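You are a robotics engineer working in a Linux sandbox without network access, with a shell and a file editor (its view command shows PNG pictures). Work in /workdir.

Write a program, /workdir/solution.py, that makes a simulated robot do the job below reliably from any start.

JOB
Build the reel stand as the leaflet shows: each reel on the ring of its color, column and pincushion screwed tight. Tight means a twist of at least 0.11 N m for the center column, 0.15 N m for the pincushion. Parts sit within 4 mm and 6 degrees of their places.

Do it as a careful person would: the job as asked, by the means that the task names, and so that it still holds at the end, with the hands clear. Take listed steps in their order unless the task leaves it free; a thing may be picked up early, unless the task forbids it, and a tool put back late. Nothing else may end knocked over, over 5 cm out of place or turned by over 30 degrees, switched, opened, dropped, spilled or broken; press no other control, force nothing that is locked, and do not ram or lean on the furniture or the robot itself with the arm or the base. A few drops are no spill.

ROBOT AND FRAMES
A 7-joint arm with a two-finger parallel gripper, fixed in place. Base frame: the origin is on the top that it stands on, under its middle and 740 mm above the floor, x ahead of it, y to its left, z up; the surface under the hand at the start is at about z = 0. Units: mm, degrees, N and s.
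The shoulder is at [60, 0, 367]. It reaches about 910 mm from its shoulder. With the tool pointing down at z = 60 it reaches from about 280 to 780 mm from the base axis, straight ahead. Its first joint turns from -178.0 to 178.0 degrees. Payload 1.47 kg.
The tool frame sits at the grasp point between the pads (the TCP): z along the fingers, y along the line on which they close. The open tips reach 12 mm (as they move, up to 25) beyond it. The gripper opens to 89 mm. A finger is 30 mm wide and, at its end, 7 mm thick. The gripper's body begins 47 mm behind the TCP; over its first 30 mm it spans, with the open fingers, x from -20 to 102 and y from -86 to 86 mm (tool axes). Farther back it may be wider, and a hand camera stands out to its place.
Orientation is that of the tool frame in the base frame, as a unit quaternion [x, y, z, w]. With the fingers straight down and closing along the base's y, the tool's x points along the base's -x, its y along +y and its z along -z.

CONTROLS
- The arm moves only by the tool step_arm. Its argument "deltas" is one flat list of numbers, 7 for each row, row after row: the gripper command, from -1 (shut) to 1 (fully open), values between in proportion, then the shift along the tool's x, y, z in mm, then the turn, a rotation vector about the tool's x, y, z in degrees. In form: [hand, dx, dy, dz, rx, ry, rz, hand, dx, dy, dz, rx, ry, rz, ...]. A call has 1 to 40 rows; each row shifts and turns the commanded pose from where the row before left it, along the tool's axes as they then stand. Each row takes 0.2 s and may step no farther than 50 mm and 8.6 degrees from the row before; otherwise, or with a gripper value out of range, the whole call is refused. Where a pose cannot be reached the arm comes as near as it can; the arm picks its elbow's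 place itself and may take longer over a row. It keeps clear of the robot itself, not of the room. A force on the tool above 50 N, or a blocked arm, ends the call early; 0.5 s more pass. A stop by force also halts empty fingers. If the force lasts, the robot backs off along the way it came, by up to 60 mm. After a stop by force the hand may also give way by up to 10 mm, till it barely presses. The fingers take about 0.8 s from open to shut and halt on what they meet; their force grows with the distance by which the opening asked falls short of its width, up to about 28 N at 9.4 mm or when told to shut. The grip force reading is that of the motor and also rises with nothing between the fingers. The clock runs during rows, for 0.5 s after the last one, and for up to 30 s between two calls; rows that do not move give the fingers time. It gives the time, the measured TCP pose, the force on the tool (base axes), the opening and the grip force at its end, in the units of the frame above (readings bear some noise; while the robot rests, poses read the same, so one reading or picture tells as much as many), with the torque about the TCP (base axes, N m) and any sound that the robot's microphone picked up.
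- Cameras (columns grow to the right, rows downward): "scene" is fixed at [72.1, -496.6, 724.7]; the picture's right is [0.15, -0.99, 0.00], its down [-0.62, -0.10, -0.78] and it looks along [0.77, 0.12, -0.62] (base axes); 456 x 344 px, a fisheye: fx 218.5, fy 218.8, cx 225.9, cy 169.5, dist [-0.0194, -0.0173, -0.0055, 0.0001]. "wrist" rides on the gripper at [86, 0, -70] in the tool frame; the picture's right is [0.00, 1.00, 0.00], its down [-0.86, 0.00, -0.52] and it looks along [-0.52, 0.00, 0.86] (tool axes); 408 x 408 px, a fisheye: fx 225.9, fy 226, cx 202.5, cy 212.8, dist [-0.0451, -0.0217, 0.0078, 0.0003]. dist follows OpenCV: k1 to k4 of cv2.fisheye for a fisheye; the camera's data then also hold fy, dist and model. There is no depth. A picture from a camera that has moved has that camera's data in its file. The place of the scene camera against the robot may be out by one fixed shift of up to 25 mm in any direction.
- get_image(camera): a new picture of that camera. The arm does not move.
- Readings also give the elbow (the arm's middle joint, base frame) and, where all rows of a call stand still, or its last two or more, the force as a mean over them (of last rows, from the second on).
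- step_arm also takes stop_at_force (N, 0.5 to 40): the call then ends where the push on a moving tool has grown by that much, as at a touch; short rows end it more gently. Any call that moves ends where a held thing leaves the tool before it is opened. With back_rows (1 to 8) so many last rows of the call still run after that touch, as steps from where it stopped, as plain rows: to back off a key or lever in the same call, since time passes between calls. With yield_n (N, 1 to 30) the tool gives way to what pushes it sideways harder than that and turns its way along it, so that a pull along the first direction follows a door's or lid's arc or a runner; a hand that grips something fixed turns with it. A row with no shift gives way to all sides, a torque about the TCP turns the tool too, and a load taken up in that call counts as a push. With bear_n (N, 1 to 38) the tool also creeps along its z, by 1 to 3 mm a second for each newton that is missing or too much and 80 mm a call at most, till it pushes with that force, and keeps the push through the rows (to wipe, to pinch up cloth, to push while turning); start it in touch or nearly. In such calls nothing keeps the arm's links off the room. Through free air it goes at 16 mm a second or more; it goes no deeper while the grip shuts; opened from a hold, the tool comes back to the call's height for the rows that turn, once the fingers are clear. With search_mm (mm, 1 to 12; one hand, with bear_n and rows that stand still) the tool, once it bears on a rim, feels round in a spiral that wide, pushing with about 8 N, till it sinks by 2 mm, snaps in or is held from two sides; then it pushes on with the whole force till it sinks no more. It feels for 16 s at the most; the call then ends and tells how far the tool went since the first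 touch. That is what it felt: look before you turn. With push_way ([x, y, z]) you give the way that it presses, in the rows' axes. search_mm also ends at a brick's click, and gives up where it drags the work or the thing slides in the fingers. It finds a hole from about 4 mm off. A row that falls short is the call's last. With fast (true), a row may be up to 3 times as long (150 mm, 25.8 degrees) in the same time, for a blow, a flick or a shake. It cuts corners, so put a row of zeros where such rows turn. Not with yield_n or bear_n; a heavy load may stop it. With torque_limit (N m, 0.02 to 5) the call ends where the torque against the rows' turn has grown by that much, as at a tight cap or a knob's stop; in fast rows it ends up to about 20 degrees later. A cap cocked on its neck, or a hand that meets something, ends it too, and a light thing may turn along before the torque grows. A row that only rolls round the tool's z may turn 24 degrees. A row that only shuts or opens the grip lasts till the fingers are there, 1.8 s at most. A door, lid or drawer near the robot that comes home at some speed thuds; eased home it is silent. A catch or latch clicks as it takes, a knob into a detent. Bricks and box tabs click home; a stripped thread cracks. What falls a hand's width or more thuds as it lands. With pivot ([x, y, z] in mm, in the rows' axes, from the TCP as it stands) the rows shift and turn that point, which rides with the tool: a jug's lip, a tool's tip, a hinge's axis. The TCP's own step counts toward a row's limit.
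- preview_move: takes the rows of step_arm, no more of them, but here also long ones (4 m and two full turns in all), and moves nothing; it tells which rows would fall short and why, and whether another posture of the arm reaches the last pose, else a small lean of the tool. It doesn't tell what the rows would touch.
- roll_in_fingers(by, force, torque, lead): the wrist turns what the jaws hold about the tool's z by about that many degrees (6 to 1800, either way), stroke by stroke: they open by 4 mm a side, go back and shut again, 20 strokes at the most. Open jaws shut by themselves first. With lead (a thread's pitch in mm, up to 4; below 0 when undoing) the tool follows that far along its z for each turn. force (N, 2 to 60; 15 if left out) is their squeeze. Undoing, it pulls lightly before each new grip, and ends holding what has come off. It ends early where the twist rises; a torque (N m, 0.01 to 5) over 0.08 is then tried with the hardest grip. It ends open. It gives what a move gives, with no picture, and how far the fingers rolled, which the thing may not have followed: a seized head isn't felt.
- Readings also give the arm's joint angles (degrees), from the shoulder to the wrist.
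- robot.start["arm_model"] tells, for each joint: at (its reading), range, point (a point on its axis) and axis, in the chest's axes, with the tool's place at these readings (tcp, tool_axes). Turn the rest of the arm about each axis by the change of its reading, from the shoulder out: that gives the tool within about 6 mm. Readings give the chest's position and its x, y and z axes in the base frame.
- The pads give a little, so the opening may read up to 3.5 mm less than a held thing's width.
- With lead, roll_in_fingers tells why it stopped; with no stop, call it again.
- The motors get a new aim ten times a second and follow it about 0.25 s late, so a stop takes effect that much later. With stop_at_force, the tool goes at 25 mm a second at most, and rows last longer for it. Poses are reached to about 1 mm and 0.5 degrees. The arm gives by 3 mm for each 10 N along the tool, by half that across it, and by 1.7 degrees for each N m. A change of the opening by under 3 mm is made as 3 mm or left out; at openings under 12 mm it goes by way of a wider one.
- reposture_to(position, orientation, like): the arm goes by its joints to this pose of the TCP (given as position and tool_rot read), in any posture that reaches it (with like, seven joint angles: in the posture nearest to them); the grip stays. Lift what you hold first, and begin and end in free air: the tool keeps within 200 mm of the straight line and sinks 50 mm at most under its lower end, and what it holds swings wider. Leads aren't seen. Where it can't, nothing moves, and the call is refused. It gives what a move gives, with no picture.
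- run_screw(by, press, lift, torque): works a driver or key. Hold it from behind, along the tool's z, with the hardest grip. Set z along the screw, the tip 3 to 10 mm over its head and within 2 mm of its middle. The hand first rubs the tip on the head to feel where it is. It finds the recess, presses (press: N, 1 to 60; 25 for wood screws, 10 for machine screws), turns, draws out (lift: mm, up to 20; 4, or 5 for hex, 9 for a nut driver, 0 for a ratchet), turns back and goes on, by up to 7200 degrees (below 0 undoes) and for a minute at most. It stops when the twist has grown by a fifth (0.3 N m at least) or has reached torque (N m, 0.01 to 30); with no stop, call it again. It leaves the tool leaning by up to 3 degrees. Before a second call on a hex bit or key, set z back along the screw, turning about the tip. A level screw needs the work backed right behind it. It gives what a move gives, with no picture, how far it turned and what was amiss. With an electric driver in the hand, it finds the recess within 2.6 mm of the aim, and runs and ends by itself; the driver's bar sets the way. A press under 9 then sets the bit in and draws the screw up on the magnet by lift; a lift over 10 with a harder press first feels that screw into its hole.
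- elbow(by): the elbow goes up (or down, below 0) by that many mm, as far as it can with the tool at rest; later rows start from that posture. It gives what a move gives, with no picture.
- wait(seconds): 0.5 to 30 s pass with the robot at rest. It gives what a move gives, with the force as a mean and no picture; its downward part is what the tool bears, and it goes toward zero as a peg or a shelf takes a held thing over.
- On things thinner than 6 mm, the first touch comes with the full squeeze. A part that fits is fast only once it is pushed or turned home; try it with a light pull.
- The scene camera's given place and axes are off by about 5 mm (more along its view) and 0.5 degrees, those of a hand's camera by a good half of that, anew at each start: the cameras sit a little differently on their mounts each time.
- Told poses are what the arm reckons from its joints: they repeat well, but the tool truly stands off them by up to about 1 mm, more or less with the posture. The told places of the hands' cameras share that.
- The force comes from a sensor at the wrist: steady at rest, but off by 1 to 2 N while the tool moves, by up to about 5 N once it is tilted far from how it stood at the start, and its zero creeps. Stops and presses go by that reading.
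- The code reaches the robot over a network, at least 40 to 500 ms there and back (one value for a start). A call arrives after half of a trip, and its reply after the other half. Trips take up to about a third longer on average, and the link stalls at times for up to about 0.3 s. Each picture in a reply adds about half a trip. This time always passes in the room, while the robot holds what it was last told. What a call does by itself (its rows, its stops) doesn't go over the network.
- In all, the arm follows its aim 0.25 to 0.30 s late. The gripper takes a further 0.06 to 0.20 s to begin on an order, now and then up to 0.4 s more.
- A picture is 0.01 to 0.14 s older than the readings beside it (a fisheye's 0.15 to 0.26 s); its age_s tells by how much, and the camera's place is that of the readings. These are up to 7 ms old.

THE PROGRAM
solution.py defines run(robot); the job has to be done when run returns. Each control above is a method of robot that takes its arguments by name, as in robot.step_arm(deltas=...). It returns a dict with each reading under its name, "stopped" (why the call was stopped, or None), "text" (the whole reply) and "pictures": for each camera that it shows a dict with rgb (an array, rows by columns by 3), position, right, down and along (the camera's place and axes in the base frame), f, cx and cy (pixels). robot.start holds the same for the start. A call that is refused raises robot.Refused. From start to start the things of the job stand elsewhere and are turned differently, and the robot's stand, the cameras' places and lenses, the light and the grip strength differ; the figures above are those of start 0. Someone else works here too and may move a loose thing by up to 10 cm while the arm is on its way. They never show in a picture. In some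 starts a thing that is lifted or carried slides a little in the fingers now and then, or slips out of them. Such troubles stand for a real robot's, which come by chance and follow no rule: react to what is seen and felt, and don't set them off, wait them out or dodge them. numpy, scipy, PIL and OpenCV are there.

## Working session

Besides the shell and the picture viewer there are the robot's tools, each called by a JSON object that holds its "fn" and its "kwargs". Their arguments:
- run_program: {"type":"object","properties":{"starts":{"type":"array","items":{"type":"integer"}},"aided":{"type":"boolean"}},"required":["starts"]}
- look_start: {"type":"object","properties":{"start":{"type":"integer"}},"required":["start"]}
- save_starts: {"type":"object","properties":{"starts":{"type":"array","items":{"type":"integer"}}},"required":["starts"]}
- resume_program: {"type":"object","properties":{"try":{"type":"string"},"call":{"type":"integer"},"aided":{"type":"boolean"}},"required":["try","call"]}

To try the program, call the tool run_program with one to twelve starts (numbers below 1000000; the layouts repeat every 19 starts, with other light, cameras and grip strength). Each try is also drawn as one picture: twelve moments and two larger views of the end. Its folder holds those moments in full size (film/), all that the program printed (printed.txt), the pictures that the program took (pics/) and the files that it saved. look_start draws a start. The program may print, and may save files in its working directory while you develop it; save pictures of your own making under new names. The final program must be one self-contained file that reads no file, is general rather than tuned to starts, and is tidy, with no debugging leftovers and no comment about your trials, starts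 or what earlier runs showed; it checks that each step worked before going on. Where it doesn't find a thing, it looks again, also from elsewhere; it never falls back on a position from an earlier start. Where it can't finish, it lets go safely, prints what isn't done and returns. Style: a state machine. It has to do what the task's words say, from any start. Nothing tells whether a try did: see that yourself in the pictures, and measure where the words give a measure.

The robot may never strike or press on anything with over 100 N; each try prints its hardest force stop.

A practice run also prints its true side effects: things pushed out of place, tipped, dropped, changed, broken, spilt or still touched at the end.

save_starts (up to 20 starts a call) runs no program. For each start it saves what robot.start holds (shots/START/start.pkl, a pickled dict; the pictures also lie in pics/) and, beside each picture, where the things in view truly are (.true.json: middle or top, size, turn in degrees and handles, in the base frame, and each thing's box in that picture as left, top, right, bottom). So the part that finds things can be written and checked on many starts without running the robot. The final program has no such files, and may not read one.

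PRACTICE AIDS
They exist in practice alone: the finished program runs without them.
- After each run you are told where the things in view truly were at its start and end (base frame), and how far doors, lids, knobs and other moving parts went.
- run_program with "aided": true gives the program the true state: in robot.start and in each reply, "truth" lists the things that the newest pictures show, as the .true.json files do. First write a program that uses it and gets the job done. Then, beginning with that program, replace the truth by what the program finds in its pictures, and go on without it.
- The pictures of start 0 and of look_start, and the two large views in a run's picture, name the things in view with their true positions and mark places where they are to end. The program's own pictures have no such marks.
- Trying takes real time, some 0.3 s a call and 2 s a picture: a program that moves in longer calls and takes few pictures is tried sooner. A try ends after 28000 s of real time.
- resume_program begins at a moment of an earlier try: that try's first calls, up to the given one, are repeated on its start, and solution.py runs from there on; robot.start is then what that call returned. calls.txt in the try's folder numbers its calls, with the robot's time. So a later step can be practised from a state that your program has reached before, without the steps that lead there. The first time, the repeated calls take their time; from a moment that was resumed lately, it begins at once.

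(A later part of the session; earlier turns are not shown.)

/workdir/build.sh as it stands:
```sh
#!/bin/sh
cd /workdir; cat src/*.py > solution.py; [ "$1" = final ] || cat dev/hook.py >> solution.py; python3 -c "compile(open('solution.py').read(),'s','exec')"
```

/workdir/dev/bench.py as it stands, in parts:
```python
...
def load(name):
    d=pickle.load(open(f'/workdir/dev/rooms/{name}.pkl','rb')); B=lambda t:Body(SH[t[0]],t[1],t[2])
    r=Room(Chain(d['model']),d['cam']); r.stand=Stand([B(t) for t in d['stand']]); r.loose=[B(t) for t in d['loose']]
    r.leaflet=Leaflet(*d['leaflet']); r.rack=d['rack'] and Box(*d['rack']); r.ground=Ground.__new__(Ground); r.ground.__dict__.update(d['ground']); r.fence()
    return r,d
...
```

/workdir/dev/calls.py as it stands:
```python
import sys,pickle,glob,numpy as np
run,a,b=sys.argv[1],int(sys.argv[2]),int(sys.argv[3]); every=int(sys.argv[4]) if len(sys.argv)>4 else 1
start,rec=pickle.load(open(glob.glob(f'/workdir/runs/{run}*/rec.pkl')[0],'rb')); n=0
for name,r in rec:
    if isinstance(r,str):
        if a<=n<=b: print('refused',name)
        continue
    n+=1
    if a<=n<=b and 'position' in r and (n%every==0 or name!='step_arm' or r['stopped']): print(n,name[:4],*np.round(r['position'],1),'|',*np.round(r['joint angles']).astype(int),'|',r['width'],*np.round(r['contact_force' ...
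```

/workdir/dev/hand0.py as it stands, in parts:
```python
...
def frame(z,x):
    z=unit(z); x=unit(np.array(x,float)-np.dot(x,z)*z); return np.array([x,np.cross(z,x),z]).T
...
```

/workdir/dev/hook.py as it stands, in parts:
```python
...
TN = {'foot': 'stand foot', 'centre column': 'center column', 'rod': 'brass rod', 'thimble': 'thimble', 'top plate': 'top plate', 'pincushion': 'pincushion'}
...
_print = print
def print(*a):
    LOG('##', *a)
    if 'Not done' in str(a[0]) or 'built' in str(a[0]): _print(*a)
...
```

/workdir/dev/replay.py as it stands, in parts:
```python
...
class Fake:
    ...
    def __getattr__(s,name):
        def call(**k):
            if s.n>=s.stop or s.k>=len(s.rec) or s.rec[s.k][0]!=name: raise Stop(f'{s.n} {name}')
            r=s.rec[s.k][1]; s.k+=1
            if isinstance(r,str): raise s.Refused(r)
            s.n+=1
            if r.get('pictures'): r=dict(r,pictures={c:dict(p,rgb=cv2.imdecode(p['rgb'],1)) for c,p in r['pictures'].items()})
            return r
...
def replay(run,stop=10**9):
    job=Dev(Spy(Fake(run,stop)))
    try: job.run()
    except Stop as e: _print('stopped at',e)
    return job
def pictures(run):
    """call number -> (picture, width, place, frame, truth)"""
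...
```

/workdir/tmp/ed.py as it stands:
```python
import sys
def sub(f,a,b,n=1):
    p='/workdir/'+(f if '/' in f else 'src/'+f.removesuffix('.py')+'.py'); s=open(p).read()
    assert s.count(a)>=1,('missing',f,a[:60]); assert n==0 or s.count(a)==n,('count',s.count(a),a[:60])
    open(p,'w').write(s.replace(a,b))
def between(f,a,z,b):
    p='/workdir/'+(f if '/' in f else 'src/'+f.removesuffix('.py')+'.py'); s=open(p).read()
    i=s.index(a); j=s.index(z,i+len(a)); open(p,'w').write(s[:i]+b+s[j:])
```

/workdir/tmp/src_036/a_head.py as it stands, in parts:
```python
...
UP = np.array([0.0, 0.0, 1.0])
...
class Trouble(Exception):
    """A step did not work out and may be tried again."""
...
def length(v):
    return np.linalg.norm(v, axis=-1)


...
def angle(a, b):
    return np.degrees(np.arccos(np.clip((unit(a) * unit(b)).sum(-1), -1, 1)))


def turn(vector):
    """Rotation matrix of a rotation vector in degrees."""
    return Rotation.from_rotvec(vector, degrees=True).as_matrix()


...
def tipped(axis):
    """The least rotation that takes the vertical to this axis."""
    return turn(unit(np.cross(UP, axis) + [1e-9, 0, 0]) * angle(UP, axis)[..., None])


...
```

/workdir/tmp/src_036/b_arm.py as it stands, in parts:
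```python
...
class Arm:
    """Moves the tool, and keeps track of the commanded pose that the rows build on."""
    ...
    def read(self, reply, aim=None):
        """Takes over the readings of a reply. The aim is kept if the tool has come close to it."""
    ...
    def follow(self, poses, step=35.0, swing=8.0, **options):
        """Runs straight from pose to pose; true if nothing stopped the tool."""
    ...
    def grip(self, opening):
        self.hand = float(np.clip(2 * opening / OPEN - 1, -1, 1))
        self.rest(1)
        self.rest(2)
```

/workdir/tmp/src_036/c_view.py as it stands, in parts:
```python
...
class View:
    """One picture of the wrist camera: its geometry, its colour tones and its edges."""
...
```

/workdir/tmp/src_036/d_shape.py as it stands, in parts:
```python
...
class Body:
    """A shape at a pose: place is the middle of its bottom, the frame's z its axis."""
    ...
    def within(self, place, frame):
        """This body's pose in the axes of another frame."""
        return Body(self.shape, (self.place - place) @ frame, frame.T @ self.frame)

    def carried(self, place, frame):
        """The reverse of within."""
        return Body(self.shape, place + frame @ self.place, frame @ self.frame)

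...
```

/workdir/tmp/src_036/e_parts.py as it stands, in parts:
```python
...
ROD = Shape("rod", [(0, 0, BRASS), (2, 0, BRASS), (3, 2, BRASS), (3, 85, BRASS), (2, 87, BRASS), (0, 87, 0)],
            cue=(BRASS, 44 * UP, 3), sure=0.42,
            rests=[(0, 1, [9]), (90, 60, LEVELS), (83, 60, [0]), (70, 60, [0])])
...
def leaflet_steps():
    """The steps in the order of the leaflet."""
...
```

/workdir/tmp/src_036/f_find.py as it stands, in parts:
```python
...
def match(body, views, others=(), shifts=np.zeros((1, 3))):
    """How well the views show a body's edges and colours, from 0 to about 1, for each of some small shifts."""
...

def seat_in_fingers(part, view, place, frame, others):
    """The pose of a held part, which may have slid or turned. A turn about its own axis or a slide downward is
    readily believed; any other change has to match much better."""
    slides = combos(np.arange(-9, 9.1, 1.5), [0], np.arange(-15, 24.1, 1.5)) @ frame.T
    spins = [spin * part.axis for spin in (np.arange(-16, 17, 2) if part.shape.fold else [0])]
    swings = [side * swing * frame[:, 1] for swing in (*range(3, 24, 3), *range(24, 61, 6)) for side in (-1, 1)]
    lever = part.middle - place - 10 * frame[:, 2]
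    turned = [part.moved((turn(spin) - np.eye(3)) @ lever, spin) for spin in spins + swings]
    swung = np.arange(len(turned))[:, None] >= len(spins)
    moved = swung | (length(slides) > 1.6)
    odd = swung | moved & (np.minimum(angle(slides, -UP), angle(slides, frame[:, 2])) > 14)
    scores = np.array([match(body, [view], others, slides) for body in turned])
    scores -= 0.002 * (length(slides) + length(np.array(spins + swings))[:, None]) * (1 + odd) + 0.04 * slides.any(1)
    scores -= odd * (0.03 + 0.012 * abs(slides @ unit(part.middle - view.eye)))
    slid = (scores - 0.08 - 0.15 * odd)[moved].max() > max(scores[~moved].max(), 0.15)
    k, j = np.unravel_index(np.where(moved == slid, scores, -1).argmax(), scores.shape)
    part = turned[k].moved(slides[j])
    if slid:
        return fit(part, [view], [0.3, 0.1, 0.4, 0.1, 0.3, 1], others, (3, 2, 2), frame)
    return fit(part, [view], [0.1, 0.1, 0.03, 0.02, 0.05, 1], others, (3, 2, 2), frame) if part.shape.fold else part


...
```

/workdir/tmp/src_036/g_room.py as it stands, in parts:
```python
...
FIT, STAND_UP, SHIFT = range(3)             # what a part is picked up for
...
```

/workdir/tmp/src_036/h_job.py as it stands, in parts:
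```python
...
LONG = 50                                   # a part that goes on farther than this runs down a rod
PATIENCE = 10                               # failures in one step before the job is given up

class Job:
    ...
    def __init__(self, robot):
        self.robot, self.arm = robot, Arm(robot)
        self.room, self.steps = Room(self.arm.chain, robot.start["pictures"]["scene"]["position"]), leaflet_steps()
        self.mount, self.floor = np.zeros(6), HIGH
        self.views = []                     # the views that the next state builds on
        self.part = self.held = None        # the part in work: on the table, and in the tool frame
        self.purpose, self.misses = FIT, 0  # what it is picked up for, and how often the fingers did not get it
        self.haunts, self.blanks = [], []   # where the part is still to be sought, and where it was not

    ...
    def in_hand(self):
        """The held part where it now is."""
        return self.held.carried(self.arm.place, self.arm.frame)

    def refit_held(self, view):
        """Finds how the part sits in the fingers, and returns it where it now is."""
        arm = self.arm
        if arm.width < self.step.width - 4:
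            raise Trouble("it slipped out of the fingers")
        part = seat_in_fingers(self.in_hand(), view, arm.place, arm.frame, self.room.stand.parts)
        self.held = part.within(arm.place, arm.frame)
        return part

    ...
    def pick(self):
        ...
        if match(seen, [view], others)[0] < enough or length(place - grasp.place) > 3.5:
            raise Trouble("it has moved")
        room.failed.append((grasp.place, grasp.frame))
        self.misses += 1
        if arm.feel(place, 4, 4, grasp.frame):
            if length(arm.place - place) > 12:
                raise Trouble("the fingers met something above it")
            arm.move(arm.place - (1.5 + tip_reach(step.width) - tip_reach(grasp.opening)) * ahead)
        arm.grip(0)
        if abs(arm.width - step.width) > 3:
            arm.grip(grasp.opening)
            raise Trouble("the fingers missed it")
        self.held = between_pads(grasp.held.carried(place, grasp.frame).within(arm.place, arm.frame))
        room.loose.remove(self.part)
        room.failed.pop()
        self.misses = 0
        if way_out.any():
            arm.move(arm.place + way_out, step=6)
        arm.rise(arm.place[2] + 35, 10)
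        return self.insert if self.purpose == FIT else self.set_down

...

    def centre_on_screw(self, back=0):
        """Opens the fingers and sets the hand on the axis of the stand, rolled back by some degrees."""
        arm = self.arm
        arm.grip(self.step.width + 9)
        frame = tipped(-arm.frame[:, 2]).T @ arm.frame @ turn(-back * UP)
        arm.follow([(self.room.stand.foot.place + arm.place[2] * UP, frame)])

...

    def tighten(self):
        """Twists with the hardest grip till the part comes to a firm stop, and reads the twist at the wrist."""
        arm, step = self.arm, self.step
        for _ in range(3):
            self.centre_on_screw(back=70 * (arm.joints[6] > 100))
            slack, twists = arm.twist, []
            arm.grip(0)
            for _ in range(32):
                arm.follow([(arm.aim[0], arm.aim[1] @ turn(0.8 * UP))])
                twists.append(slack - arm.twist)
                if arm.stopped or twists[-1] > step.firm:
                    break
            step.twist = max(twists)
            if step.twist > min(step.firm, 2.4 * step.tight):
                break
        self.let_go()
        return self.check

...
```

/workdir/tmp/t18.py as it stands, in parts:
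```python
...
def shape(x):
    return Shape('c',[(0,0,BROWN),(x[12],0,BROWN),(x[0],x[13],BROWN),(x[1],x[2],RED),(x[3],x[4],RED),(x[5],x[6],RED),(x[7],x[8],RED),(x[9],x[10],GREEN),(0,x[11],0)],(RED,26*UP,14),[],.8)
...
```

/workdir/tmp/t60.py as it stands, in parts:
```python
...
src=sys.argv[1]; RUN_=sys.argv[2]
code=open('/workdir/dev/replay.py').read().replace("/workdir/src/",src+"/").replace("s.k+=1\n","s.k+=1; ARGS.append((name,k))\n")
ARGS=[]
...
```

View /workdir/tmp/m.png

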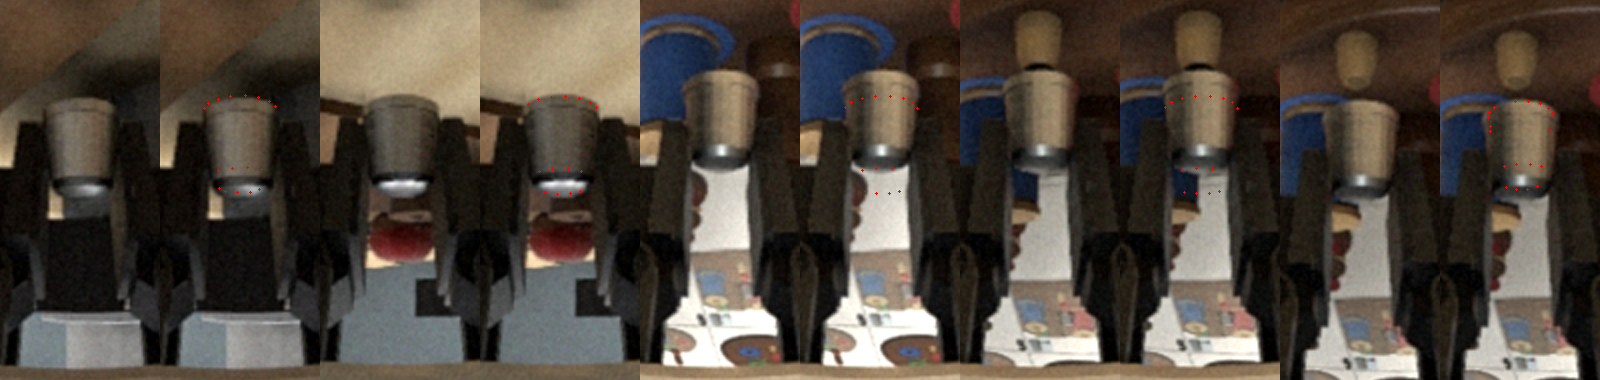

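```bash
cd /workdir && python3 dev/calls.py 036_start81 197 244 2 | cut -c1-200; python3 - <<'EOF'
import pickle
s,rec=pickle.load(open('/workdir/runs/036_start81/rec.pkl','rb'))
R=[r for n,r in rec if not isinstance(r,str)]
print(R[183]['text'][:900]); print(s['arm_model']['range'])
EOF
grep -n "roll" runs/036_start81/calls.txt | head -5
```

```text
198 step 329.7 -71.8 77.0 | 23 7 -30 166 25 8 48 | 24.8 0 1 -9 
200 step 330.3 -71.8 77.1 | 23 7 -30 166 26 8 49 | 24.8 0 1 -5 
202 step 329.7 -71.7 77.3 | 23 7 -31 166 26 8 51 | 24.4 -2 1 -3 
204 step 329.4 -72.2 77.4 | 24 7 -31 166 26 8 52 | 24.0 -5 0 0 
206 step 328.7 -72.7 77.5 | 24 7 -32 166 25 8 54 | 24.0 -7 -1 -1 
208 step 328.3 -73.2 77.5 | 24 7 -32 166 26 9 55 | 23.6 -8 -3 1 
210 step 329.7 -76.3 78.3 | 24 7 -32 166 26 8 56 | 9.2 -2 -8 0 
212 step 332.5 -75.4 79.4 | 24 7 -32 166 27 8 57 | 0.0 -2 -7 -1 
214 step 332.2 -75.3 79.4 | 25 7 -33 166 26 8 60 | 0.0 -2 -9 -2 
215 step 334.8 -75.7 80.7 | 25 7 -33 166 27 8 60 | 0.0 0 0 0 in row 1: the held thing left the tool; th
216 step 332.1 -74.7 79.7 | 25 7 -33 166 27 8 60 | 34.8 0 0 -1 
218 step 326.7 -71.8 79.6 | 27 6 -36 166 23 9 63 | 34.8 0 0 -1 
220 step 327.8 -74.5 81.0 | 28 6 -37 166 22 9 64 | 0.0 1 -6 1 
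222 step 326.9 -74.2 80.9 | 28 6 -37 167 22 9 65 | 0.0 2 -6 -1 
224 step 326.6 -74.3 80.0 | 28 6 -37 167 22 9 66 | 0.0 0 -6 0 
226 step 326.2 -74.3 79.9 | 28 6 -37 167 24 9 67 | 0.0 -2 -5 1 
228 step 325.9 -74.0 80.0 | 29 6 -38 166 23 10 69 | 0.0 -2 -6 1 
230 step 325.3 -73.9 79.9 | 29 6 -38 167 23 9 71 | 0.0 -2 -6 1 
232 step 325.2 -73.9 79.9 | 29 6 -38 167 24 9 72 | 0.0 -2 -5 1 
234 step 325.2 -73.9 79.4 | 30 7 -38 166 24 10 73 | 0.0 -2 -4 1 
235 step 325.0 -74.0 79.7 | 30 6 -39 166 24 10 74 | 0.0 0 0 0 in row 1: the held thing left the tool; th
236 step 324.9 -74.0 79.6 | 30 6 -39 166 24 10 74 | 34.8 0 0 0 
238 step 326.1 -70.7 79.6 | 29 6 -37 166 26 9 73 | 34.8 0 0 0 
240 step 323.7 -73.1 78.4 | 29 7 -37 167 26 9 73 | 0.0 -4 -5 -1 
241 step 324.4 -73.4 78.6 | 30 7 -38 167 25 9 74 | 0.0 0 0 -1 in row 1: the held thing left the tool; th
242 step 324.3 -73.4 78.6 | 29 7 -37 167 26 9 74 | 34.8 0 0 -1 
244 step 324.8 -73.1 128.9 | 30 -15 -54 167 -30 25 113 | 34.8 0 1 -1 
t: 407.8
position: [306.6, -61.3, 78.2]
tool_rot: [0.79, -0.613, -0.003, -0.001]
contact_force: [0.0, 0.6, -0.4]
mean force: [-1.13, 0.89, -0.66]
wrist_torque: [-0.07, 0.03, 0.0]
width: 38.4
grip_force: 0.2
joint angles: [25.3, 3.3, -34.0, 170.8, 18.0, 7.1, 49.0]
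elbow: [127.1, -1.1, 656.7]
chest position: [-0.1, 0.1, 367.0]
chest axes: [[1.0, 0.0, 0.0], [0.0, 1.0, 0.0], [0.0, 0.0, 1.0]]
fingers rolled: 294.0
strokes: 4
stopped: the twist at the wrist rose to the torque asked for
[[-175.0, 175.0], [-116.0, 118.0], [-175.0, 175.0], [-3.0, 181.0], [-175.0, 175.0], [-95.0, 178.0], [-175.0, 175.0]]
172:172 303.3 s roll_in_fingers
176:176 335.4 s roll_in_fingers
180:180 367.4 s roll_in_fingers
184:184 407.8 s roll_in_fingers
275:275 538.7 s roll_in_fingers
```

```bash
cd /workdir && cat > tmp/t62.py <<'EOF'
import pickle,glob,numpy as np,sys
for f in sorted(glob.glob('/workdir/runs/03[1-9]*/rec.pkl'))+sorted(glob.glob('/workdir/runs/02[78]*/rec.pkl')):
    s,rec=pickle.load(open(f,'rb')); R=[(n,r) for n,r in rec if not isinstance(r,str) and 'position' in r]
    out=[];grp=[]
    for i,(n,r) in enumerate(R):
        if n=='roll_in_fingers':
            p=R[i-1][1]; d=np.linalg.norm(np.subtract(r['position'],p['position'])[:2])
            if grp and i-grp[-1][0]>8: out.append(grp); grp=[]
            grp.append((i,d,np.array(p['joint angles']),np.array(r['joint angles']),np.hypot(*(np.array(p['position'][:2])-[60,0]))))
    if grp: out.append(grp)
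    print(f.split('/')[3][4:],' | '.join(f"r{g[0][4]:.0f} J7 {g[0][2][6]:.0f}>{g[0][3][6]:.0f} J6 {g[0][2][5]:.0f} dJ3 {g[-1][3][2]-g[0][2][2]:.0f} d {max(x[1] for x in g):.1f}" for g in out))
EOF
python3 tmp/t62.py
```

```text
start59 r232 J7 69>70 J6 6 dJ3 3 d 1.2 | r233 J7 -93>17 J6 28 dJ3 5 d 1.6
start61 r388 J7 -52>50 J6 18 dJ3 -28 d 1.3 | r387 J7 -71>47 J6 28 dJ3 -45 d 2.1
start62 r275 J7 -44>70 J6 8 dJ3 -28 d 10.1 | r279 J7 7>120 J6 24 dJ3 20 d 1.4
start63 r425 J7 52>148 J6 21 dJ3 -17 d 1.2 | r424 J7 31>143 J6 30 dJ3 -33 d 1.3
start64 r336 J7 -35>72 J6 13 dJ3 -18 d 0.6 | r336 J7 46>47 J6 26 dJ3 -0 d 1.2
start65 r424 J7 2>101 J6 21 dJ3 -37 d 0.7 | r425 J7 -59>54 J6 30 dJ3 -36 d 1.1
start66 r388 J7 -49>53 J6 17 dJ3 -29 d 1.4 | r389 J7 -70>47 J6 28 dJ3 -49 d 2.2
start67 r426 J7 -72>30 J6 21 dJ3 -23 d 1.2 | r426 J7 37>148 J6 30 dJ3 -30 d 1.2
start68 r303 J7 75>176 J6 11 dJ3 -11 d 0.8 | r302 J7 67>66 J6 25 dJ3 33 d 1.3
start69 r356 J7 52>150 J6 15 dJ3 -38 d 1.6 | r356 J7 -73>47 J6 27 dJ3 -28 d 1.1
start70 r426 J7 22>120 J6 21 dJ3 -18 d 2.2 | r424 J7 44>156 J6 30 dJ3 -22 d 1.2
start71 r286 J7 67>176 J6 9 dJ3 -12 d 1.0 | r286 J7 58>167 J6 25 dJ3 18 d 1.7
start66 
start72 r356 J7 34>141 J6 15 dJ3 -24 d 1.1 | r356 J7 52>52 J6 26 dJ3 22 d 1.2
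start73 r355 J7 71>176 J6 15 dJ3 -12 d 0.6
start74 r336 J7 -42>66 J6 12 dJ3 -21 d 1.4 | r335 J7 54>54 J6 26 dJ3 0 d 1.5
start75 r425 J7 -71>32 J6 21 dJ3 -29 d 1.8 | r425 J7 51>48 J6 30 dJ3 -36 d 1.8
start76 r475 J7 10>107 J6 26 dJ3 -43 d 0.9 | r476 J7 35>141 J6 35 dJ3 -53 d 1.4
start77 r412 J7 4>107 J6 20 dJ3 -25 d 1.9 | r412 J7 34>151 J6 30 dJ3 2 d 1.0
start73 
start78 r233 J7 -71>42 J6 14 dJ3 12 d 2.0 | r232 J7 -47>61 J6 27 dJ3 17 d 1.6
start79 r302 J7 68>176 J6 10 dJ3 -24 d 1.9 | r302 J7 57>57 J6 25 dJ3 34 d 1.1
start80 r389 J7 -36>65 J6 17 dJ3 -30 d 0.8 | r388 J7 -74>42 J6 28 dJ3 -33 d 1.7
start81 r275 J7 46>162 J6 9 dJ3 -37 d 21.9 | r276 J7 11>12 J6 8 dJ3 -1 d 0.3 | r275 J7 8>120 J6 25 dJ3 2 d 1.4
start82 r425 J7 50>146 J6 21 dJ3 -32 d 1.5 | r425 J7 34>145 J6 30 dJ3 -30 d 1.6
start83 r337 J7 9>115 J6 13 dJ3 -32 d 1.3 | r336 J7 24>144 J6 26 dJ3 -3 d 1.6
start84 r425 J7 -23>77 J6 21 dJ3 -18 d 0.6 | r425 J7 -57>57 J6 30 dJ3 -32 d 1.1
start85 r389 J7 46>148 J6 20 dJ3 -24 d 2.1 | r389 J7 -77>40 J6 28 dJ3 -46 d 1.5
start1 r413 J7 56>157 J6 20 dJ3 -18 d 1.0 | r414 J7 36>153 J6 30 dJ3 -39 d 1.2
start12 r356 J7 -48>55 J6 15 dJ3 -29 d 1.4 | r357 J7 -46>74 J6 28 dJ3 -24 d 1.3
start14 r286 J7 102>102 J6 12 dJ3 20 d 1.0 | r285 J7 54>53 J6 25 dJ3 27 d 1.2
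start17 r336 J7 -55>55 J6 13 dJ3 -13 d 0.9 | r335 J7 32>153 J6 26 dJ3 -3 d 1.2
start18 r425 J7 -63>40 J6 21 dJ3 -34 d 1.7
start3 r302 J7 50>50 J6 12 dJ3 -21 d 0.6
start0 r473 J7 42>137 J6 25 dJ3 -22 d 2.0 | r473 J7 46>151 J6 33 dJ3 -25 d 1.9
start16 r356 J7 62>168 J6 15 dJ3 10 d 0.9 | r356 J7 51>52 J6 26 dJ3 21 d 1.3
start18 r425 J7 -82>22 J6 21 dJ3 -21 d 0.5 | r425 J7 -43>70 J6 30 dJ3 -39 d 1.4
start21 r232 J7 89>146 J6 7 dJ3 -6 d 0.3 | r232 J7 -54>54 J6 26 dJ3 20 d 0.5
start28 r389 J7 -51>50 J6 18 dJ3 -28 d 1.5 | r388 J7 35>151 J6 28 dJ3 -30 d 1.3
start3 r303 J7 66>176 J6 11 dJ3 -31 d 1.1 | r303 J7 -0>116 J6 24 dJ3 15 d 1.4
```

```bash
cd /workdir && grep -n "screw centre" runs/031_start62/log.txt; n=$(grep "screw centre" runs/031_start62/log.txt | head -1 | sed 's/\[\([0-9]*\) .*/\1/'); python3 dev/calls.py 031_start62 $n $((n+18)) | grep -E "roll|^$n"
cat > solution.py <<'EOF'
import numpy as np
def run(robot):
    def show(r): print(np.round(r['position'],1), np.round(r['joint angles']).astype(int), r['width'], r.get('strokes'), r.get('fingers rolled'), round(r['t']), (r['stopped'] or '')[:30])
    show(robot.start)
    for k in range(6):
        r=robot.roll_in_fingers(by=60, force=20, torque=0.13, lead=1.5); show(r)
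        if r['stopped']: break
EOF
```

```text
54:[171 267s] screw centre column
171 step 325.7 -70.8 81.2 | -19 4 4 168 -2 8 -44 | 25.6 0 0 -3 
172 roll 325.1 -71.6 81.7 | -3 4 -10 168 6 8 70 | 38.4 0 0 0 
176 roll 325.3 -70.9 80.0 | 0 4 -13 168 6 8 70 | 38.4 0 0 0 
180 roll 315.8 -67.2 75.7 | 15 5 -25 169 13 6 67 | 38.4 0 0 0 
184 roll 317.1 -61.3 71.6 | 19 7 -25 168 26 6 92 | 38.4 0 0 0 t at the wrist rose to the torque asked fo
```

{"fn": "resume_program", "kwargs": {"try": "036_start81", "call": 183, "aided": true}}

```text
start 81: the program ran to its end; ended at 429 s after 4 calls; force stops 0; side effects: rs column is still touched; picture: runs/037_start81/film.png
truly, at the start (base frame, mm): brass rod middle [559.0, 92.0, 52.0], turned 45.0 degrees; cotton reel middle [418.0, 141.0, 27.0], turned 162.0 degrees; brass rod middle [523.0, 56.0, 52.0], turned 45.0 degrees; cotton reel middle [625.0, 46.0, 19.0], turned -127.0 degrees; brass rod middle [488.0, 21.0, 52.0], turned 45.0 degrees; cotton reel middle [585.0, 188.0, 23.0], turned 85.0 degrees; top plate middle [138.0, -286.0, 26.0], turned -135.0 degrees; thimble middle [122.0, -200.0, 19.0], turned 45.0 degrees; center column middle [231.0, -381.0, 13.0], turned -70.0 degrees; pincushion middle [187.0, -173.0, 31.0], turned 45.0 degrees; stand leaflet middle [340.0, -437.0, 133.0], turned -135.0 degrees; top parts board middle [170.0, -255.0, 9.0], turned -135.0 degrees; stand foot middle [325.0, -71.0, 21.0], turned -135.0 degrees
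truly, at the end (base frame, mm): brass rod middle [559.0, 92.0, 52.0], turned 45.0 degrees; cotton reel middle [418.0, 141.0, 27.0], turned 162.0 degrees; brass rod middle [523.0, 56.0, 52.0], turned 45.0 degrees; cotton reel middle [625.0, 46.0, 19.0], turned -127.0 degrees; brass rod middle [488.0, 21.0, 52.0], turned 45.0 degrees; cotton reel middle [585.0, 188.0, 23.0], turned 85.0 degrees; top plate middle [138.0, -286.0, 26.0], turned -135.0 degrees; thimble middle [122.0, -200.0, 19.0], turned 45.0 degrees; center column middle [292.0, -40.0, 72.0], turned -153.0 degrees; pincushion middle [187.0, -173.0, 31.0], turned 45.0 degrees; stand foot middle [292.0, -40.0, 21.0], turned 170.0 degrees; reel board middle [495.0, 85.0, 16.0], turned -135.0 degrees; top parts board middle [170.0, -255.0, 9.0], turned -135.0 degrees; small neck band middle [671.0, 33.0, 2.0], its own corners [[590.0, 2.0, 1.0], [636.0, -46.0, 1.0], [639.0, -47.0, 2.0], [591.0, -1.0, 3.0]], 56% lying open; stand leaflet middle [340.0, -437.0, 133.0], turned -135.0 degrees
[326.2 -71.2  80.8] [ 10   5 -22 167  13   9 155] 34.4 None None 371 
[326.1 -68.9  79.3] [ 38   8 -44 166  34  10 140] 38.4 2 60.0 385 
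[324.1 -62.5  81.5] [ 45   7 -49 167  31  10 143] 38.4 2 60.0 399 
[315.6 -47.8  77.9] [ 43   6 -44 169  33   8 143] 38.4 2 60.0 413 
[317.9 -52.   76.1] [ 47   9 -46 167  46   8 161] 0.0 1 20.0 429 the grip shut on nothing
```

```bash
cd /workdir && cat > solution.py <<'EOF'
import numpy as np
def run(robot):
    def show(r): print(np.round(r['position'],1), np.round(r['joint angles']).astype(int), np.round(r['elbow']).astype(int), r['width'], r.get('strokes'), r.get('fingers rolled'), round(r['t']), (r['stopped'] or '')[:30])
    show(robot.start)
    show(robot.step_arm(deltas=[-0.2,0,0,0,0,0,0]*3))
    show(robot.elbow(by=-25))
    for k in range(4):
        r=robot.roll_in_fingers(by=360, force=20, torque=0.13, lead=1.5); show(r)
        if r['stopped']: break
EOF
```

```text
(no output)
```

{"fn": "resume_program", "kwargs": {"try": "036_start81", "call": 175, "aided": true}}

```text
start 81: the program ran to its end; ended at 413 s after 5 calls; force stops 0; side effects: none; picture: runs/038_start81/film.png
truly, at the start (base frame, mm): brass rod middle [559.0, 92.0, 52.0], turned 45.0 degrees; cotton reel middle [418.0, 141.0, 27.0], turned 162.0 degrees; brass rod middle [523.0, 56.0, 52.0], turned 45.0 degrees; cotton reel middle [625.0, 46.0, 19.0], turned -127.0 degrees; brass rod middle [488.0, 21.0, 52.0], turned 45.0 degrees; cotton reel middle [585.0, 188.0, 23.0], turned 85.0 degrees; top plate middle [138.0, -286.0, 26.0], turned -135.0 degrees; thimble middle [122.0, -200.0, 19.0], turned 45.0 degrees; center column middle [231.0, -381.0, 13.0], turned -70.0 degrees; pincushion middle [187.0, -173.0, 31.0], turned 45.0 degrees; stand leaflet middle [340.0, -437.0, 133.0], turned -135.0 degrees; top parts board middle [170.0, -255.0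, 9.0], turned -135.0 degrees; stand foot middle [325.0, -71.0, 21.0], turned -135.0 degrees
truly, at the end (base frame, mm): cotton reel middle [418.0, 141.0, 27.0], turned 162.0 degrees; brass rod middle [523.0, 56.0, 52.0], turned 45.0 degrees; cotton reel middle [625.0, 46.0, 19.0], turned -127.0 degrees; brass rod middle [488.0, 21.0, 52.0], turned 45.0 degrees; cotton reel middle [585.0, 188.0, 23.0], turned 85.0 degrees; top plate middle [138.0, -286.0, 26.0], turned -135.0 degrees; thimble middle [122.0, -200.0, 19.0], turned 45.0 degrees; center column middle [291.0, -42.0, 73.0], turned -42.0 degrees; pincushion middle [187.0, -173.0, 31.0], turned 45.0 degrees; stand foot middle [291.0, -42.0, 21.0], turned -63.0 degrees; top parts board middle [170.0, -255.0, 9.0], turned -135.0 degrees; reel board middle [495.0, 85.0, 16.0], turned -135.0 degrees; stand leaflet middle [340.0, -437.0, 133.0], turned -135.0 degrees; small neck band middle [671.0, 33.0, 2.0], its own corners [[590.0, 2.0, 1.0], [636.0, -46.0, 1.0], [639.0, -47.0, 2.0], [591.0, -1.0, 3.0]], 56% lying open
[326.5 -71.4  82.9] [ -3   4 -11 168   5   8 160] [129 -13 656] 34.4 None None 307 
[326.4 -71.4  82.9] [ -3   4 -11 168   5   8 160] [129 -13 656] 34.4 None None 309 
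[326.5 -71.2  82.9] [ 71  22 -70 162  65  23 118] [147 102 633] 34.4 None None 311 
[323.9 -67.3  78.1] [ 56  13 -56 164  53  13 127] [148  51 647] 38.4 3 360.0 339 
[307.9 -63.5  76.9] [ 45   7 -48 169  40   8 137] [137  21 654] 58.4 3 360.0 372 
[296.5 -52.2  72.8] [ 24   4 -28 172  26   5  37] [131   4 656] 58.4 4 250.0 413 the twist at the wrist rose to
```

```bash
cd /workdir && cat src/a_head.py src/b_arm.py > solution.py && cat >> solution.py <<'EOF'
def run(robot):
    robot.start['arm_model']=MODEL
    arm=Arm(robot); arm.hand=-0.2
    def show(s): print(s,np.round(arm.place,1), np.round(arm.joints).astype(int), arm.width, np.round(arm.force,1), round(arm.twist,3), (arm.stopped or '')[:30])
    axis=np.array([326.3,-71.4,82.9]); f0=tipped(-arm.frame[:,2]).T@arm.frame
    for k in range(9):
        arm.grip(34.4)
        arm.follow([(axis,f0@turn(-120*UP))]); show('back')
        arm.grip(21)
        axis=axis-0.5*UP
        arm.follow([(axis,f0)],torque_limit=0.13); show('forw')
        if arm.stopped: break
    arm.grip(34.4)
EOF
python3 - <<'EOF'
import pickle
s,rec=pickle.load(open('/workdir/runs/036_start81/rec.pkl','rb'))
open('/workdir/solution.py','a').write(f"\nMODEL={s['arm_model']!r}\n")
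open('/workdir/tmp/model81.py','w').write(f"\nMODEL={s['arm_model']!r}\n")
EOF
```

```text
(no output)
```

{"fn": "resume_program", "kwargs": {"try": "036_start81", "call": 175, "aided": true}}

```text
start 81: the program ran to its end; ended at 435 s after 56 calls; force stops 0; side effects: none; picture: runs/039_start81/film.png
truly, at the start (base frame, mm): brass rod middle [559.0, 92.0, 52.0], turned 45.0 degrees; cotton reel middle [418.0, 141.0, 27.0], turned 162.0 degrees; brass rod middle [523.0, 56.0, 52.0], turned 45.0 degrees; cotton reel middle [625.0, 46.0, 19.0], turned -127.0 degrees; brass rod middle [488.0, 21.0, 52.0], turned 45.0 degrees; cotton reel middle [585.0, 188.0, 23.0], turned 85.0 degrees; top plate middle [138.0, -286.0, 26.0], turned -135.0 degrees; thimble middle [122.0, -200.0, 19.0], turned 45.0 degrees; center column middle [231.0, -381.0, 13.0], turned -70.0 degrees; pincushion middle [187.0, -173.0, 31.0], turned 45.0 degrees; stand leaflet middle [340.0, -437.0, 133.0], turned -135.0 degrees; top parts board middle [170.0, -255.0, 9.0], turned -135.0 degrees; stand foot middle [325.0, -71.0, 21.0], turned -135.0 degrees
truly, at the end (base frame, mm): brass rod middle [559.0, 92.0, 52.0], turned 45.0 degrees; cotton reel middle [418.0, 141.0, 27.0], turned 162.0 degrees; brass rod middle [523.0, 56.0, 52.0], turned 45.0 degrees; cotton reel middle [625.0, 46.0, 19.0], turned -127.0 degrees; brass rod middle [488.0, 21.0, 52.0], turned 45.0 degrees; cotton reel middle [585.0, 188.0, 23.0], turned 85.0 degrees; top plate middle [138.0, -286.0, 26.0], turned -135.0 degrees; thimble middle [122.0, -200.0, 19.0], turned 45.0 degrees; center column middle [327.0, -69.0, 71.0], turned 157.0 degrees; pincushion middle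 [187.0, -173.0, 31.0], turned 45.0 degrees; stand foot middle [327.0, -69.0, 21.0], turned -135.0 degrees; reel board middle [495.0, 85.0, 16.0], turned -135.0 degrees; top parts board middle [170.0, -255.0, 9.0], turned -135.0 degrees; stand leaflet middle [340.0, -437.0, 133.0], turned -135.0 degrees; small neck band middle [671.0, 33.0, 2.0], its own corners [[590.0, 2.0, 1.0], [636.0, -46.0, 1.0], [639.0, -47.0, 2.0], [591.0, -1.0, 3.0]], 56% lying open
back [326.7 -71.5  82.5] [-17   4   2 168  -1   9  44] 34.4 [-0.2  0.3 -0.2] 0.01 
forw [324.6 -70.8  82. ] [  1   4 -14 168   5   9 160] 26.0 [-2.9  1.5  0.1] -0.02 
back [326.5 -71.6  82.9] [-15   4   0 168   0   9  44] 34.8 [ 0.2  0.1 -0.3] -0.0 
forw [324.9 -70.7  82.3] [  4   4 -16 168   8   9 158] 26.0 [-5.6  1.5  8.1] 0.001 
back [327.2 -71.7  80.6] [-14   4  -1 168   0   8  44] 34.8 [-0.5  0.6 -0.2] -0.0 
forw [324.2 -70.6  80.1] [  6   4 -18 168   9   9 158] 25.6 [-5.2 -0.1  0. ] -0.02 
back [328.8 -72.4  82.4] [-12   4  -3 167   2   8  42] 34.8 [ 0.   0.6 -0.4] 0.009 
forw [323.6 -70.7  80.7] [  9   4 -21 168  10   9 157] 26.0 [-6.7  1.6  6.5] -0.029 
back [330.6 -72.7  80.9] [-11   5  -3 167   3   8  42] 34.8 [ 0.1  0.5 -0.5] 0.009 
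forw [323.8 -70.8  79.2] [ 11   5 -22 167  12   9 156] 25.6 [-8.8 -2.   2.6] 0.001 
back [331.  -70.3  82.8] [ -8   4  -6 167   4   8  42] 35.2 [-2.3  0.1 -0.5] 0.009 
forw [327.1 -69.5  80. ] [ 13   5 -23 167  15   8 154] 25.6 [-7.3  0.1  3.9] 0.03 
back [330.6 -70.7  81.3] [ -8   4  -5 167   6   8  40] 34.8 [ 0.1  0.5 -0.5] 0.009 
forw [325.6 -69.4  79.9] [ 15   5 -25 167  15   8 154] 26.0 [-2.5  3.3  1. ] -0.02 
back [327.2 -71.   79.3] [ -6   5  -8 167   4   8  42] 34.8 [ 0.2  0.4 -0.8] 0.01 
forw [325.7 -69.6  79.1] [ 16   5 -25 167  19   8 151] 26.0 [ 2.4  8.  -0.6] -0.0 
back [325.8 -73.2  79.3] [ -5   5  -9 168   5   8  41] 34.8 [ 0.1  0.5 -0.4] 0.01 
forw [327.5 -72.8  80. ] [  0   5 -13 167   7   8  64] 25.6 [ 0.4 -0.3  1.5] 0.139 stopped in row 5: the torque g
```

```bash
cd /workdir && cat > tmp/t63.py <<'EOF'
exec(open('/workdir/dev/replay.py').read())
for f in sorted(glob.glob('/workdir/runs/0*/held.pkl')):
    rn=f.split('/')[3]
    if rn<'024' or not os.path.exists(f.replace('held','rec')): continue
    s,rec=pickle.load(open(f.replace('held','rec'),'rb')); R=[r for n,r in rec if not isinstance(r,str)]
    H=pickle.load(open(f,'rb')); prev=None
    for x in H:
        n=x[0]; r=R[n-1]
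        if not r.get('truth'): continue
        last=[q for q in R[:n] if 'position' in q][-1]; P=np.array(last['position']); F=Rotation.from_quat(last['tool_rot']).as_matrix()
        nm=[st.shape.name for st in leaflet_steps() if st.name==x[1]][0]
        L=[t for t in r['truth'] if t['name']==TN.get(nm,'cotton reel')]
        if not L: continue
        t=min(L,key=lambda t:length(P-t['centre'])); tt=(t['centre']-P)@F
        if length(tt)>60: continue
        # reference: where it was when gripped = last picture before the fingers shut
        k=n-1
        while k>0 and not('width' in R[k] and R[k]['width']>last['width']+5): k-=1
        if not prev or prev[0]!=k:
            j=k
            while j>0 and not R[j].get('pictures'): j-=1
            g=[q for q in R[k+1:k+4] if 'position' in q][1]; P0=np.array(g['position']); F0=Rotation.from_quat(g['tool_rot']).as_matrix()
            L0=[t0 for t0 in R[j].get('truth') or [] if t0['name']==t['name']]
            if not L0: continue
            t0=min(L0,key=lambda t:length(P0-t['centre'])); prev=(k,(t0['centre']-P0)@F0,F0,t0['tilt'],True)
        d=tt-prev[1]
        if length(d)>3.2 and length(d)<40 and prev[4]: _print(rn[:3]+rn[9:],nm[:7],d.round().astype(int),'down',(-UP@F).round(1)[[0,2]],'was',(-UP@prev[2]).round(1)[[0,2]],'tilt',prev[3],t['tilt'],'a',round(angle(d,-UP@F)),round(angle(d,-UP@prev[2])),round(angle(d,UP)))
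        prev=(k,tt,F,t['tilt'],prev[4] and not any(q.get('stopped') for q in R[n:n+4]))
EOF
OMP_NUM_THREADS=1 python3 tmp/t63.py | sed 's/  */ /g'
```

```text
02410 green r [ 7 -1 25] down [-0. 1.] was [-0. 1.] tilt 90 44 a 16 16 16
02410 green r [ 3 1 -3] down [-0.4 0.9] was [-0. 1.] tilt 44 81 a 151 128 128
02615 thimble [ 4 -1 -1] down [0.5 0.9] was [0.5 0.9] tilt 0 0 a 79 79 108
02714 centre [ 0 0 11] down [0. 1.] was [0. 1.] tilt 0 1 a 1 1 1
02717 pincush [ 4 -1 11] down [0.3 1. ] was [0.3 1. ] tilt 0 3 a 6 6 18
0273 centre [ 1 -1 5] down [0. 1.] was [0. 1.] tilt 0 1 a 12 11 11
03266 rod [-1 0 14] down [-0. 1.] was [-0. 1.] tilt 0 1 a 3 2 3
03270 centre [-2 0 3] down [0.7 0.7] was [-0.5 0.8] tilt 79 3 a 75 15 31
03475 top pla [ 0 -1 6] down [0. 1.] was [0. 1.] tilt 0 0 a 9 9 9
03476 green r [ 0 -2 4] down [0. 1.] was [0. 1.] tilt 0 0 a 29 29 29
03477 rod [ 0 1 17] down [0. 1.] was [-0. 1.] tilt 0 1 a 2 2 2
03678 centre [ 0 1 21] down [-0. 1.] was [-0. 1.] tilt 0 1 a 4 4 4
03678 thimble [3 0 5] down [0.5 0.9] was [0.5 0.9] tilt 0 0 a 1 1 29
03679 rod [ 5 13 25] down [0. 1.] was [0. 1.] tilt 4 90 a 29 29 29
03685 centre [0 0 4] down [-0. 1.] was [-0. 1.] tilt 90 89 a 7 7 7
03685 centre [ 0 -1 13] down [-0. 1.] was [0. 1.] tilt 0 0 a 4 4 4
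```

```bash
cd /workdir && python3 - <<'EOF'
import glob,re,collections
C=collections.defaultdict(collections.Counter)
for f in sorted(glob.glob('runs/0*/log.txt')):
    if f<'runs/026': continue
    cur=None
    for l in open(f):
        m=re.match(r'\[\d+ \d+s\] (\w+) (.*)',l)
        if m:
            if cur: 
                C[cur[0]][(cur[1],m.group(1)[:5])]+=1
                if cur[1]>2: print(f[5:16],cur,m.group(1))
            cur=[m.group(2).split()[0] if 'rod' in m.group(2) else m.group(2).split()[-1],0] if m.group(1)=='insert' else None
        elif cur and 'lower:' in l: cur[1]+=1
for k,v in C.items(): print(k,sorted(v.items()))
EOF
cat tmp/t59.py | head -20
```

```text
026_start10 ['rod', 3] check
027_start18 ['rod', 14] recover
027_start18 ['rod', 14] recover
027_start18 ['rod', 14] recover
027_start18 ['rod', 9] recover
027_start18 ['rod', 14] recover
027_start18 ['rod', 14] recover
027_start18 ['rod', 14] give_up
027_start3/ ['thimble', 14] recover
028_start16 ['thimble', 3] check
028_start21 ['pincushion', 4] screw
028_start21 ['pincushion', 12] recover
028_start21 ['pincushion', 12] recover
028_start21 ['pincushion', 12] recover
028_start21 ['pincushion', 12] recover
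028_start21 ['pincushion', 12] recover
028_start21 ['pincushion', 12] recover
028_start21 ['pincushion', 12] recover
028_start21 ['pincushion', 12] give_up
028_start28 ['thimble', 3] check
031_start61 ['thimble', 3] check
032_start66 ['rod', 5] check
032_start66 ['thimble', 3] check
032_start66 ['plate', 6] check
034_start75 ['plate', 3] check
036_start78 ['thimble', 8] check
column [((0, 'recov'), 4), ((1, 'screw'), 41), ((2, 'screw'), 1)]
rod [((0, 'recov'), 6), ((1, 'check'), 122), ((2, 'check'), 5), ((3, 'check'), 1), ((5, 'check'), 1), ((9, 'recov'), 1), ((14, 'give_'), 1), ((14, 'recov'), 5)]
reel [((0, 'recov'), 5), ((1, 'check'), 123)]
thimble [((0, 'recov'), 1), ((1, 'check'), 35), ((3, 'check'), 4), ((8, 'check'), 1), ((14, 'recov'), 1)]
plate [((1, 'check'), 35), ((2, 'check'), 2), ((3, 'check'), 1), ((6, 'check'), 1)]
pincushion [((1, 'screw'), 37), ((2, 'screw'), 2), ((4, 'screw'), 1), ((12, 'give_'), 1), ((12, 'recov'), 7)]
import re,glob,sys,numpy as np,collections
M=collections.defaultdict(list)
for d in sys.argv[1:]:
  for f in sorted(glob.glob(f'/workdir/runs/{d}*/log.txt')):
    st=''; prev=''
    for l in open(f):
        if l[0]=='[': st=l.split(']')[1].strip()
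        m=re.match(r'  inhand \[(.*?)\] \[(.*?)\] m (\S+) T\[(.*?)\] tilt (\S+)',l)
        if m and not ('start21' in f and 'pincushion' in st):
            s,r,t=(np.array(m[k].split(),float) for k in (1,2,4)); M[st.split()[-1] if 'rod' not in st else 'rod'].append(float(m[3]))
            if np.linalg.norm(s)>2.2: print(f.split('/')[-2][1:],st[:18],s.round(),np.linalg.norm(r).round(),m[3],'err',np.linalg.norm(t).round(1),m[5])
for k,v in M.items(): print(k,len(v),np.percentile(v,[0,5,25,50,90]).round(2))
```

```bash
cd /workdir && python3 - <<'EOF'
import glob,re,numpy as np,pickle
for f in sorted(glob.glob('runs/0*/log.txt')):
    if f<'runs/028': continue
    L=open(f).read()
    if 'insert thimble' not in L: continue
    seg=L.split('insert thimble')[1].split('check thimble')[0]; first=seg.split('lower:')[0]
    pre=L.split('insert thimble')[0].split('held [')[-1].split('\n')[0]
    try:
        ih=np.array(re.findall(r'inhand.*T\[(.*?)\]',first)[-1].split(),float); st=np.array(re.findall(r'stand.*T\[(.*?)\]',first)[-1].split(),float)
    except Exception: continue
    ab=re.findall(r'above (\S+)',seg)
    if len(ab)>1 or np.linalg.norm((ih-st)[:2])>1.8: print(f[5:16],pre.split(' w')[0],'err',(ih-st).round(1),ab[:4])
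EOF
```

```text
028_start16 10.1  0.  17.5] 29.90 err [-2.5  1.8  1. ] ['12.45', '14.76', '2.07']
028_start28  4.8  0.  18.1] 15.00 err [0.5 1.7 1.7] ['6.15', '9.85', '1.64']
031_start61  9.   0.  17.2] 29.70 err [-1.1  1.   1.4] ['14.17', '12.36', '2.16']
032_start66  4.5  0.  17.4] 14.70 err [-0.4  2.   0.7] ['7.60', '15.60', '2.15']
034_start75 -0.   0.  18.8] 0.00 err [ 0.2 -1.8  0.3] ['-0.30']
036_start78 10.1  0.  16.8] 30.10 err [  4.1 -11.9  -7.1] ['7.21', '6.54', '5.54', '5.09']
```

```bash
cd /workdir/tmp && cat > e1.py <<'EOF'
from ed import *
sub('f_find','''def seat_in_fingers(part, view, place, frame, others):
    """The pose of a held part, which may have slid or turned. A turn about its own axis or a slide downward is
    readily believed; any other change has to match much better."""
''','''def seat_in_fingers(part, view, place, frame, others, sag):
    """The pose of a held part, which may have slid or turned. A turn about its own axis or a slide downward, or
    along sag (the way that was down before), is readily believed; any other change has to match much better."""
''')
sub('f_find','angle(slides, frame[:, 2]))','angle(slides, sag))')
sub('h_job','''        part = seat_in_fingers(self.in_hand(), view, arm.place, arm.frame, self.room.stand.parts)
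        self.held = part.within(arm.place, arm.frame)
''','''        part = seat_in_fingers(self.in_hand(), view, arm.place, arm.frame, self.room.stand.parts, arm.frame @ self.sag)
        self.held, self.sag = part.within(arm.place, arm.frame), -UP @ arm.frame
''')
sub('h_job','''        self.purpose, self.misses = FIT, 0 ''','''        self.sag = UP                       # which way was down, in the tool frame, when it was last seen there
        self.purpose, self.misses = FIT, 0 ''')
sub('h_job','''        room.loose.remove(self.part)
        room.failed.pop()
        self.misses = 0
''','''        self.sag, self.misses = -UP @ arm.frame, 0
        room.loose = [body for body in room.loose if body.shape is not step.shape or
                      step.shape is ROD and body is not self.part]
        room.failed.pop()
''')
between('h_job','    def centre_on_screw(','    def tighten(','''    def centre_on_screw(self, back=0, height=None):
        """Opens the fingers and sets the hand on the axis of the stand, rolled back by some degrees."""
        arm = self.arm
        height = height or arm.place[2]
        arm.grip(self.step.width + 9)
        frame = tipped(-arm.frame[:, 2]).T @ arm.frame @ turn(-back * UP)
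        arm.follow([(self.room.stand.foot.place + height * UP, frame)])

    def screw(self):
        """Runs the part down its thread, a few strokes at a time, till the twist rises."""
        arm, step = self.arm, self.step
        self.held, turns = None, (step.rest - step.home) / step.lead + 2
        if abs(arm.joints[5]) < STRAIGHT:
            return self.screw_by_strokes
        for by in [120] + [360] * int(turns + 0.5):
            arm.read(self.robot.roll_in_fingers(by=by, force=20, torque=0.13, lead=step.lead))
            if length((arm.place - self.room.stand.middle)[:2]) > 6:
                raise Trouble("the hand has drawn the stand aside")
            stopped = arm.stopped
            self.centre_on_screw()
            if stopped and by > 120:
                break
        return self.tighten

    def screw_by_strokes(self):
        """With the wrist nearly straight the hand does not keep its place while it rolls,
        so it is set on the axis anew for each quarter turn."""
        arm, step = self.arm, self.step
        height = arm.place[2]
        for stroke in range(int(4 * (step.rest - step.home) / step.lead) + 10):
            self.centre_on_screw(90 * (arm.joints[6] > 0), height)
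            arm.grip(step.width - 4)
            goal = self.room.stand.foot.place + (height - step.lead / 4) * UP
            if not arm.follow([(goal, arm.aim[1] @ turn(90 * UP))], torque_limit=0.13) and stroke:
                break
        return self.tighten

''')
sub('h_job','''            arm.grip(0)
            for _ in range(32):
''','''            arm.grip(0)
            if abs(arm.width - step.width) > 4:
                raise Trouble("the fingers missed it")
            for _ in range(32):
''')
sub('h_job','''PATIENCE = 10 ''','''STRAIGHT = 13.5                             # a wrist that is bent less than this is nearly straight
PATIENCE = 10 ''')
EOF
python3 e1.py && cd .. && awk 'length>120{print FILENAME":"FNR": "$0}' src/*.py; cat > tmp/t64.py <<'EOF'
exec(open('/workdir/dev/replay.py').read())
rn,nm,idx=sys.argv[1],sys.argv[2],eval(sys.argv[3]); sh=[s.shape for s in leaflet_steps() if s.name==nm][0]
P=pictures(rn); H=[x for x in pickle.load(open(f'/workdir/runs/{rn}/held.pkl','rb')) if x[1]==nm]
for x in [H[i] for i in idx]:
    p=P[x[0]]; v=View(p[0],p[1],x[4]); b=Body(sh,x[2],x[3]).carried(p[2],p[3])
    n=seat_in_fingers(b,v,p[2],p[3],[],-UP); t=[t for t in p[4] if t['name']==TN[sh.name]][0]
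    _print(x[0],(n.middle-b.middle)@p[3],'err',(n.middle-t['centre'])@p[3],'true',(t['centre']-b.middle)@p[3],(match(b,[v],(),-np.outer(np.arange(-3,13,1.5),UP))*100).round().astype(int))
EOF
OMP_NUM_THREADS=1 python3 tmp/t64.py 036_start78 thimble "[0,1,2,3,4,5]"; grep -n "def recover" -A22 src/h_job.py | tail -12
```

```text
622 [-0.  -0.  -1.5] err [ 0.3 -0.3 -0.4] true [-0.3  0.3 -1.1] [14 36 34  7  9 16  8 10 17 16 14]
629 [ 0.  -0.  -1.5] err [ 0.3  0.3 -1.9] true [-0.3 -0.3  0.4] [19 51 51 38  9  7 10  5  0  4  2]
681 [ 0.   0.  -1.5] err [ 0.7  0.1 -1.4] true [-0.7 -0.1 -0.1] [34 31 17  3 -3 -3 -1 -1 -2 -4 -2]
687 [0. 0. 0.] err [-0.  -0.4 -2.6] true [0.  0.4 2.6] [11 20 32 33 20  6 -3 -4 -5 -7 -9]
727 [0. 0. 0.] err [-3.3 -0.6 -5.1] true [3.3 0.6 5.1] [ 28  30  35  39  31  26  35  35  28  18 -10]
730 [0. 0. 0.] err [-3.3 -0.4 -5.8] true [3.3 0.4 5.8] [17 18 20 22 12 18 28 24 23 20 -8]
585-            return self.set_down
586-        self.begin_step()
587-        if self.held:
588-            self.haunts.insert(0, arm.place * [1, 1, 0])
589-            step.pickups = 0
590-        dropped, self.held = self.held, None
591-        if arm.place[2] < CRUISE + 60:
592-            self.let_go()
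593-        if length((arm.place - room.stand.middle)[:2]) < 110 and (dropped or step.lead or step.shape is PLATE):
594-            step.failures -= 1
595-            return self.check
596-        return self.locate
```

```bash
cd /workdir && export OMP_NUM_THREADS=1; cat dev/roomdump.py dev/resume.py; python3 dev/roomdump.py 036_start81 171 && python3 dev/resume.py 036_start81_171 "d.update(left=10, only=1, state='screw')" && tail -c 300 solution.py | head -3 | cut -c1-100
```

```text
"""roomdump.py RUN [call]: replays a run with its own source and dumps the room as plain data."""
import sys,os,glob,pickle; os.environ['REPLAY']='1'
RUN=sys.argv[1]; STOP=int(sys.argv[2]) if len(sys.argv)>2 else None
exec(open(f'/workdir/runs/{RUN}/solution.py').read())
exec('class Stop'+open('/workdir/dev/replay.py').read().split('class Stop')[1])
if STOP is None: STOP=int([l for l in open(f'/workdir/runs/{RUN}/log.txt') if 'begin_step' in l][0][1:].split()[0])
job=replay(RUN+'/../'+RUN,STOP); r=job.room; B=lambda b:(b.shape.name,b.place,b.frame)
d=dict(leaflet=(r.leaflet.front,r.leaflet.yaw),stand=[B(b) for b in r.stand.parts],loose=[B(b) for b in r.loose],rack=r.rack and (r.rack.middle,r.rack.half,r.rack.frame),
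  ground=dict(r.ground.__dict__),model=job.robot.start['arm_model'],cam=job.robot.start['pictures']['scene']['position'],joints=job.arm.joints,mount=job.mount,left=len(job.steps))
os.makedirs('/workdir/dev/rooms',exist_ok=True); pickle.dump(d,open(f'/workdir/dev/rooms/{RUN}'+(f'_{sys.argv[2]}' if len(sys.argv)>2 else '')+'.pkl','wb')); _print(RUN,len(r.loose))
"""resume.py ROOM [python that edits d]: dev build that starts from a dumped room."""
import sys,os,pickle,base64,zlib,numpy as np
d=pickle.load(open(f'/workdir/dev/rooms/{sys.argv[1]}.pkl','rb'))
if len(sys.argv)>2: exec(sys.argv[2])
os.system('/workdir/build.sh')
open('/workdir/solution.py','a').write('\nimport base64,zlib\nRESUME = pickle.loads(zlib.decompress(base64.b64decode(%r)))\n'%base64.b64encode(zlib.compress(pickle.dumps(d))))
stopped at 171 roll_in_fingers
036_start81 9
mmxS7srPidrnvSH46TEs3cucnWcO8JdV8tp8Xk9p0yZMuksG42/pMSxr9i65Cv2BPq3lWhXBlxeW879bqzWNv7wnU75gdVM+ek7K
```

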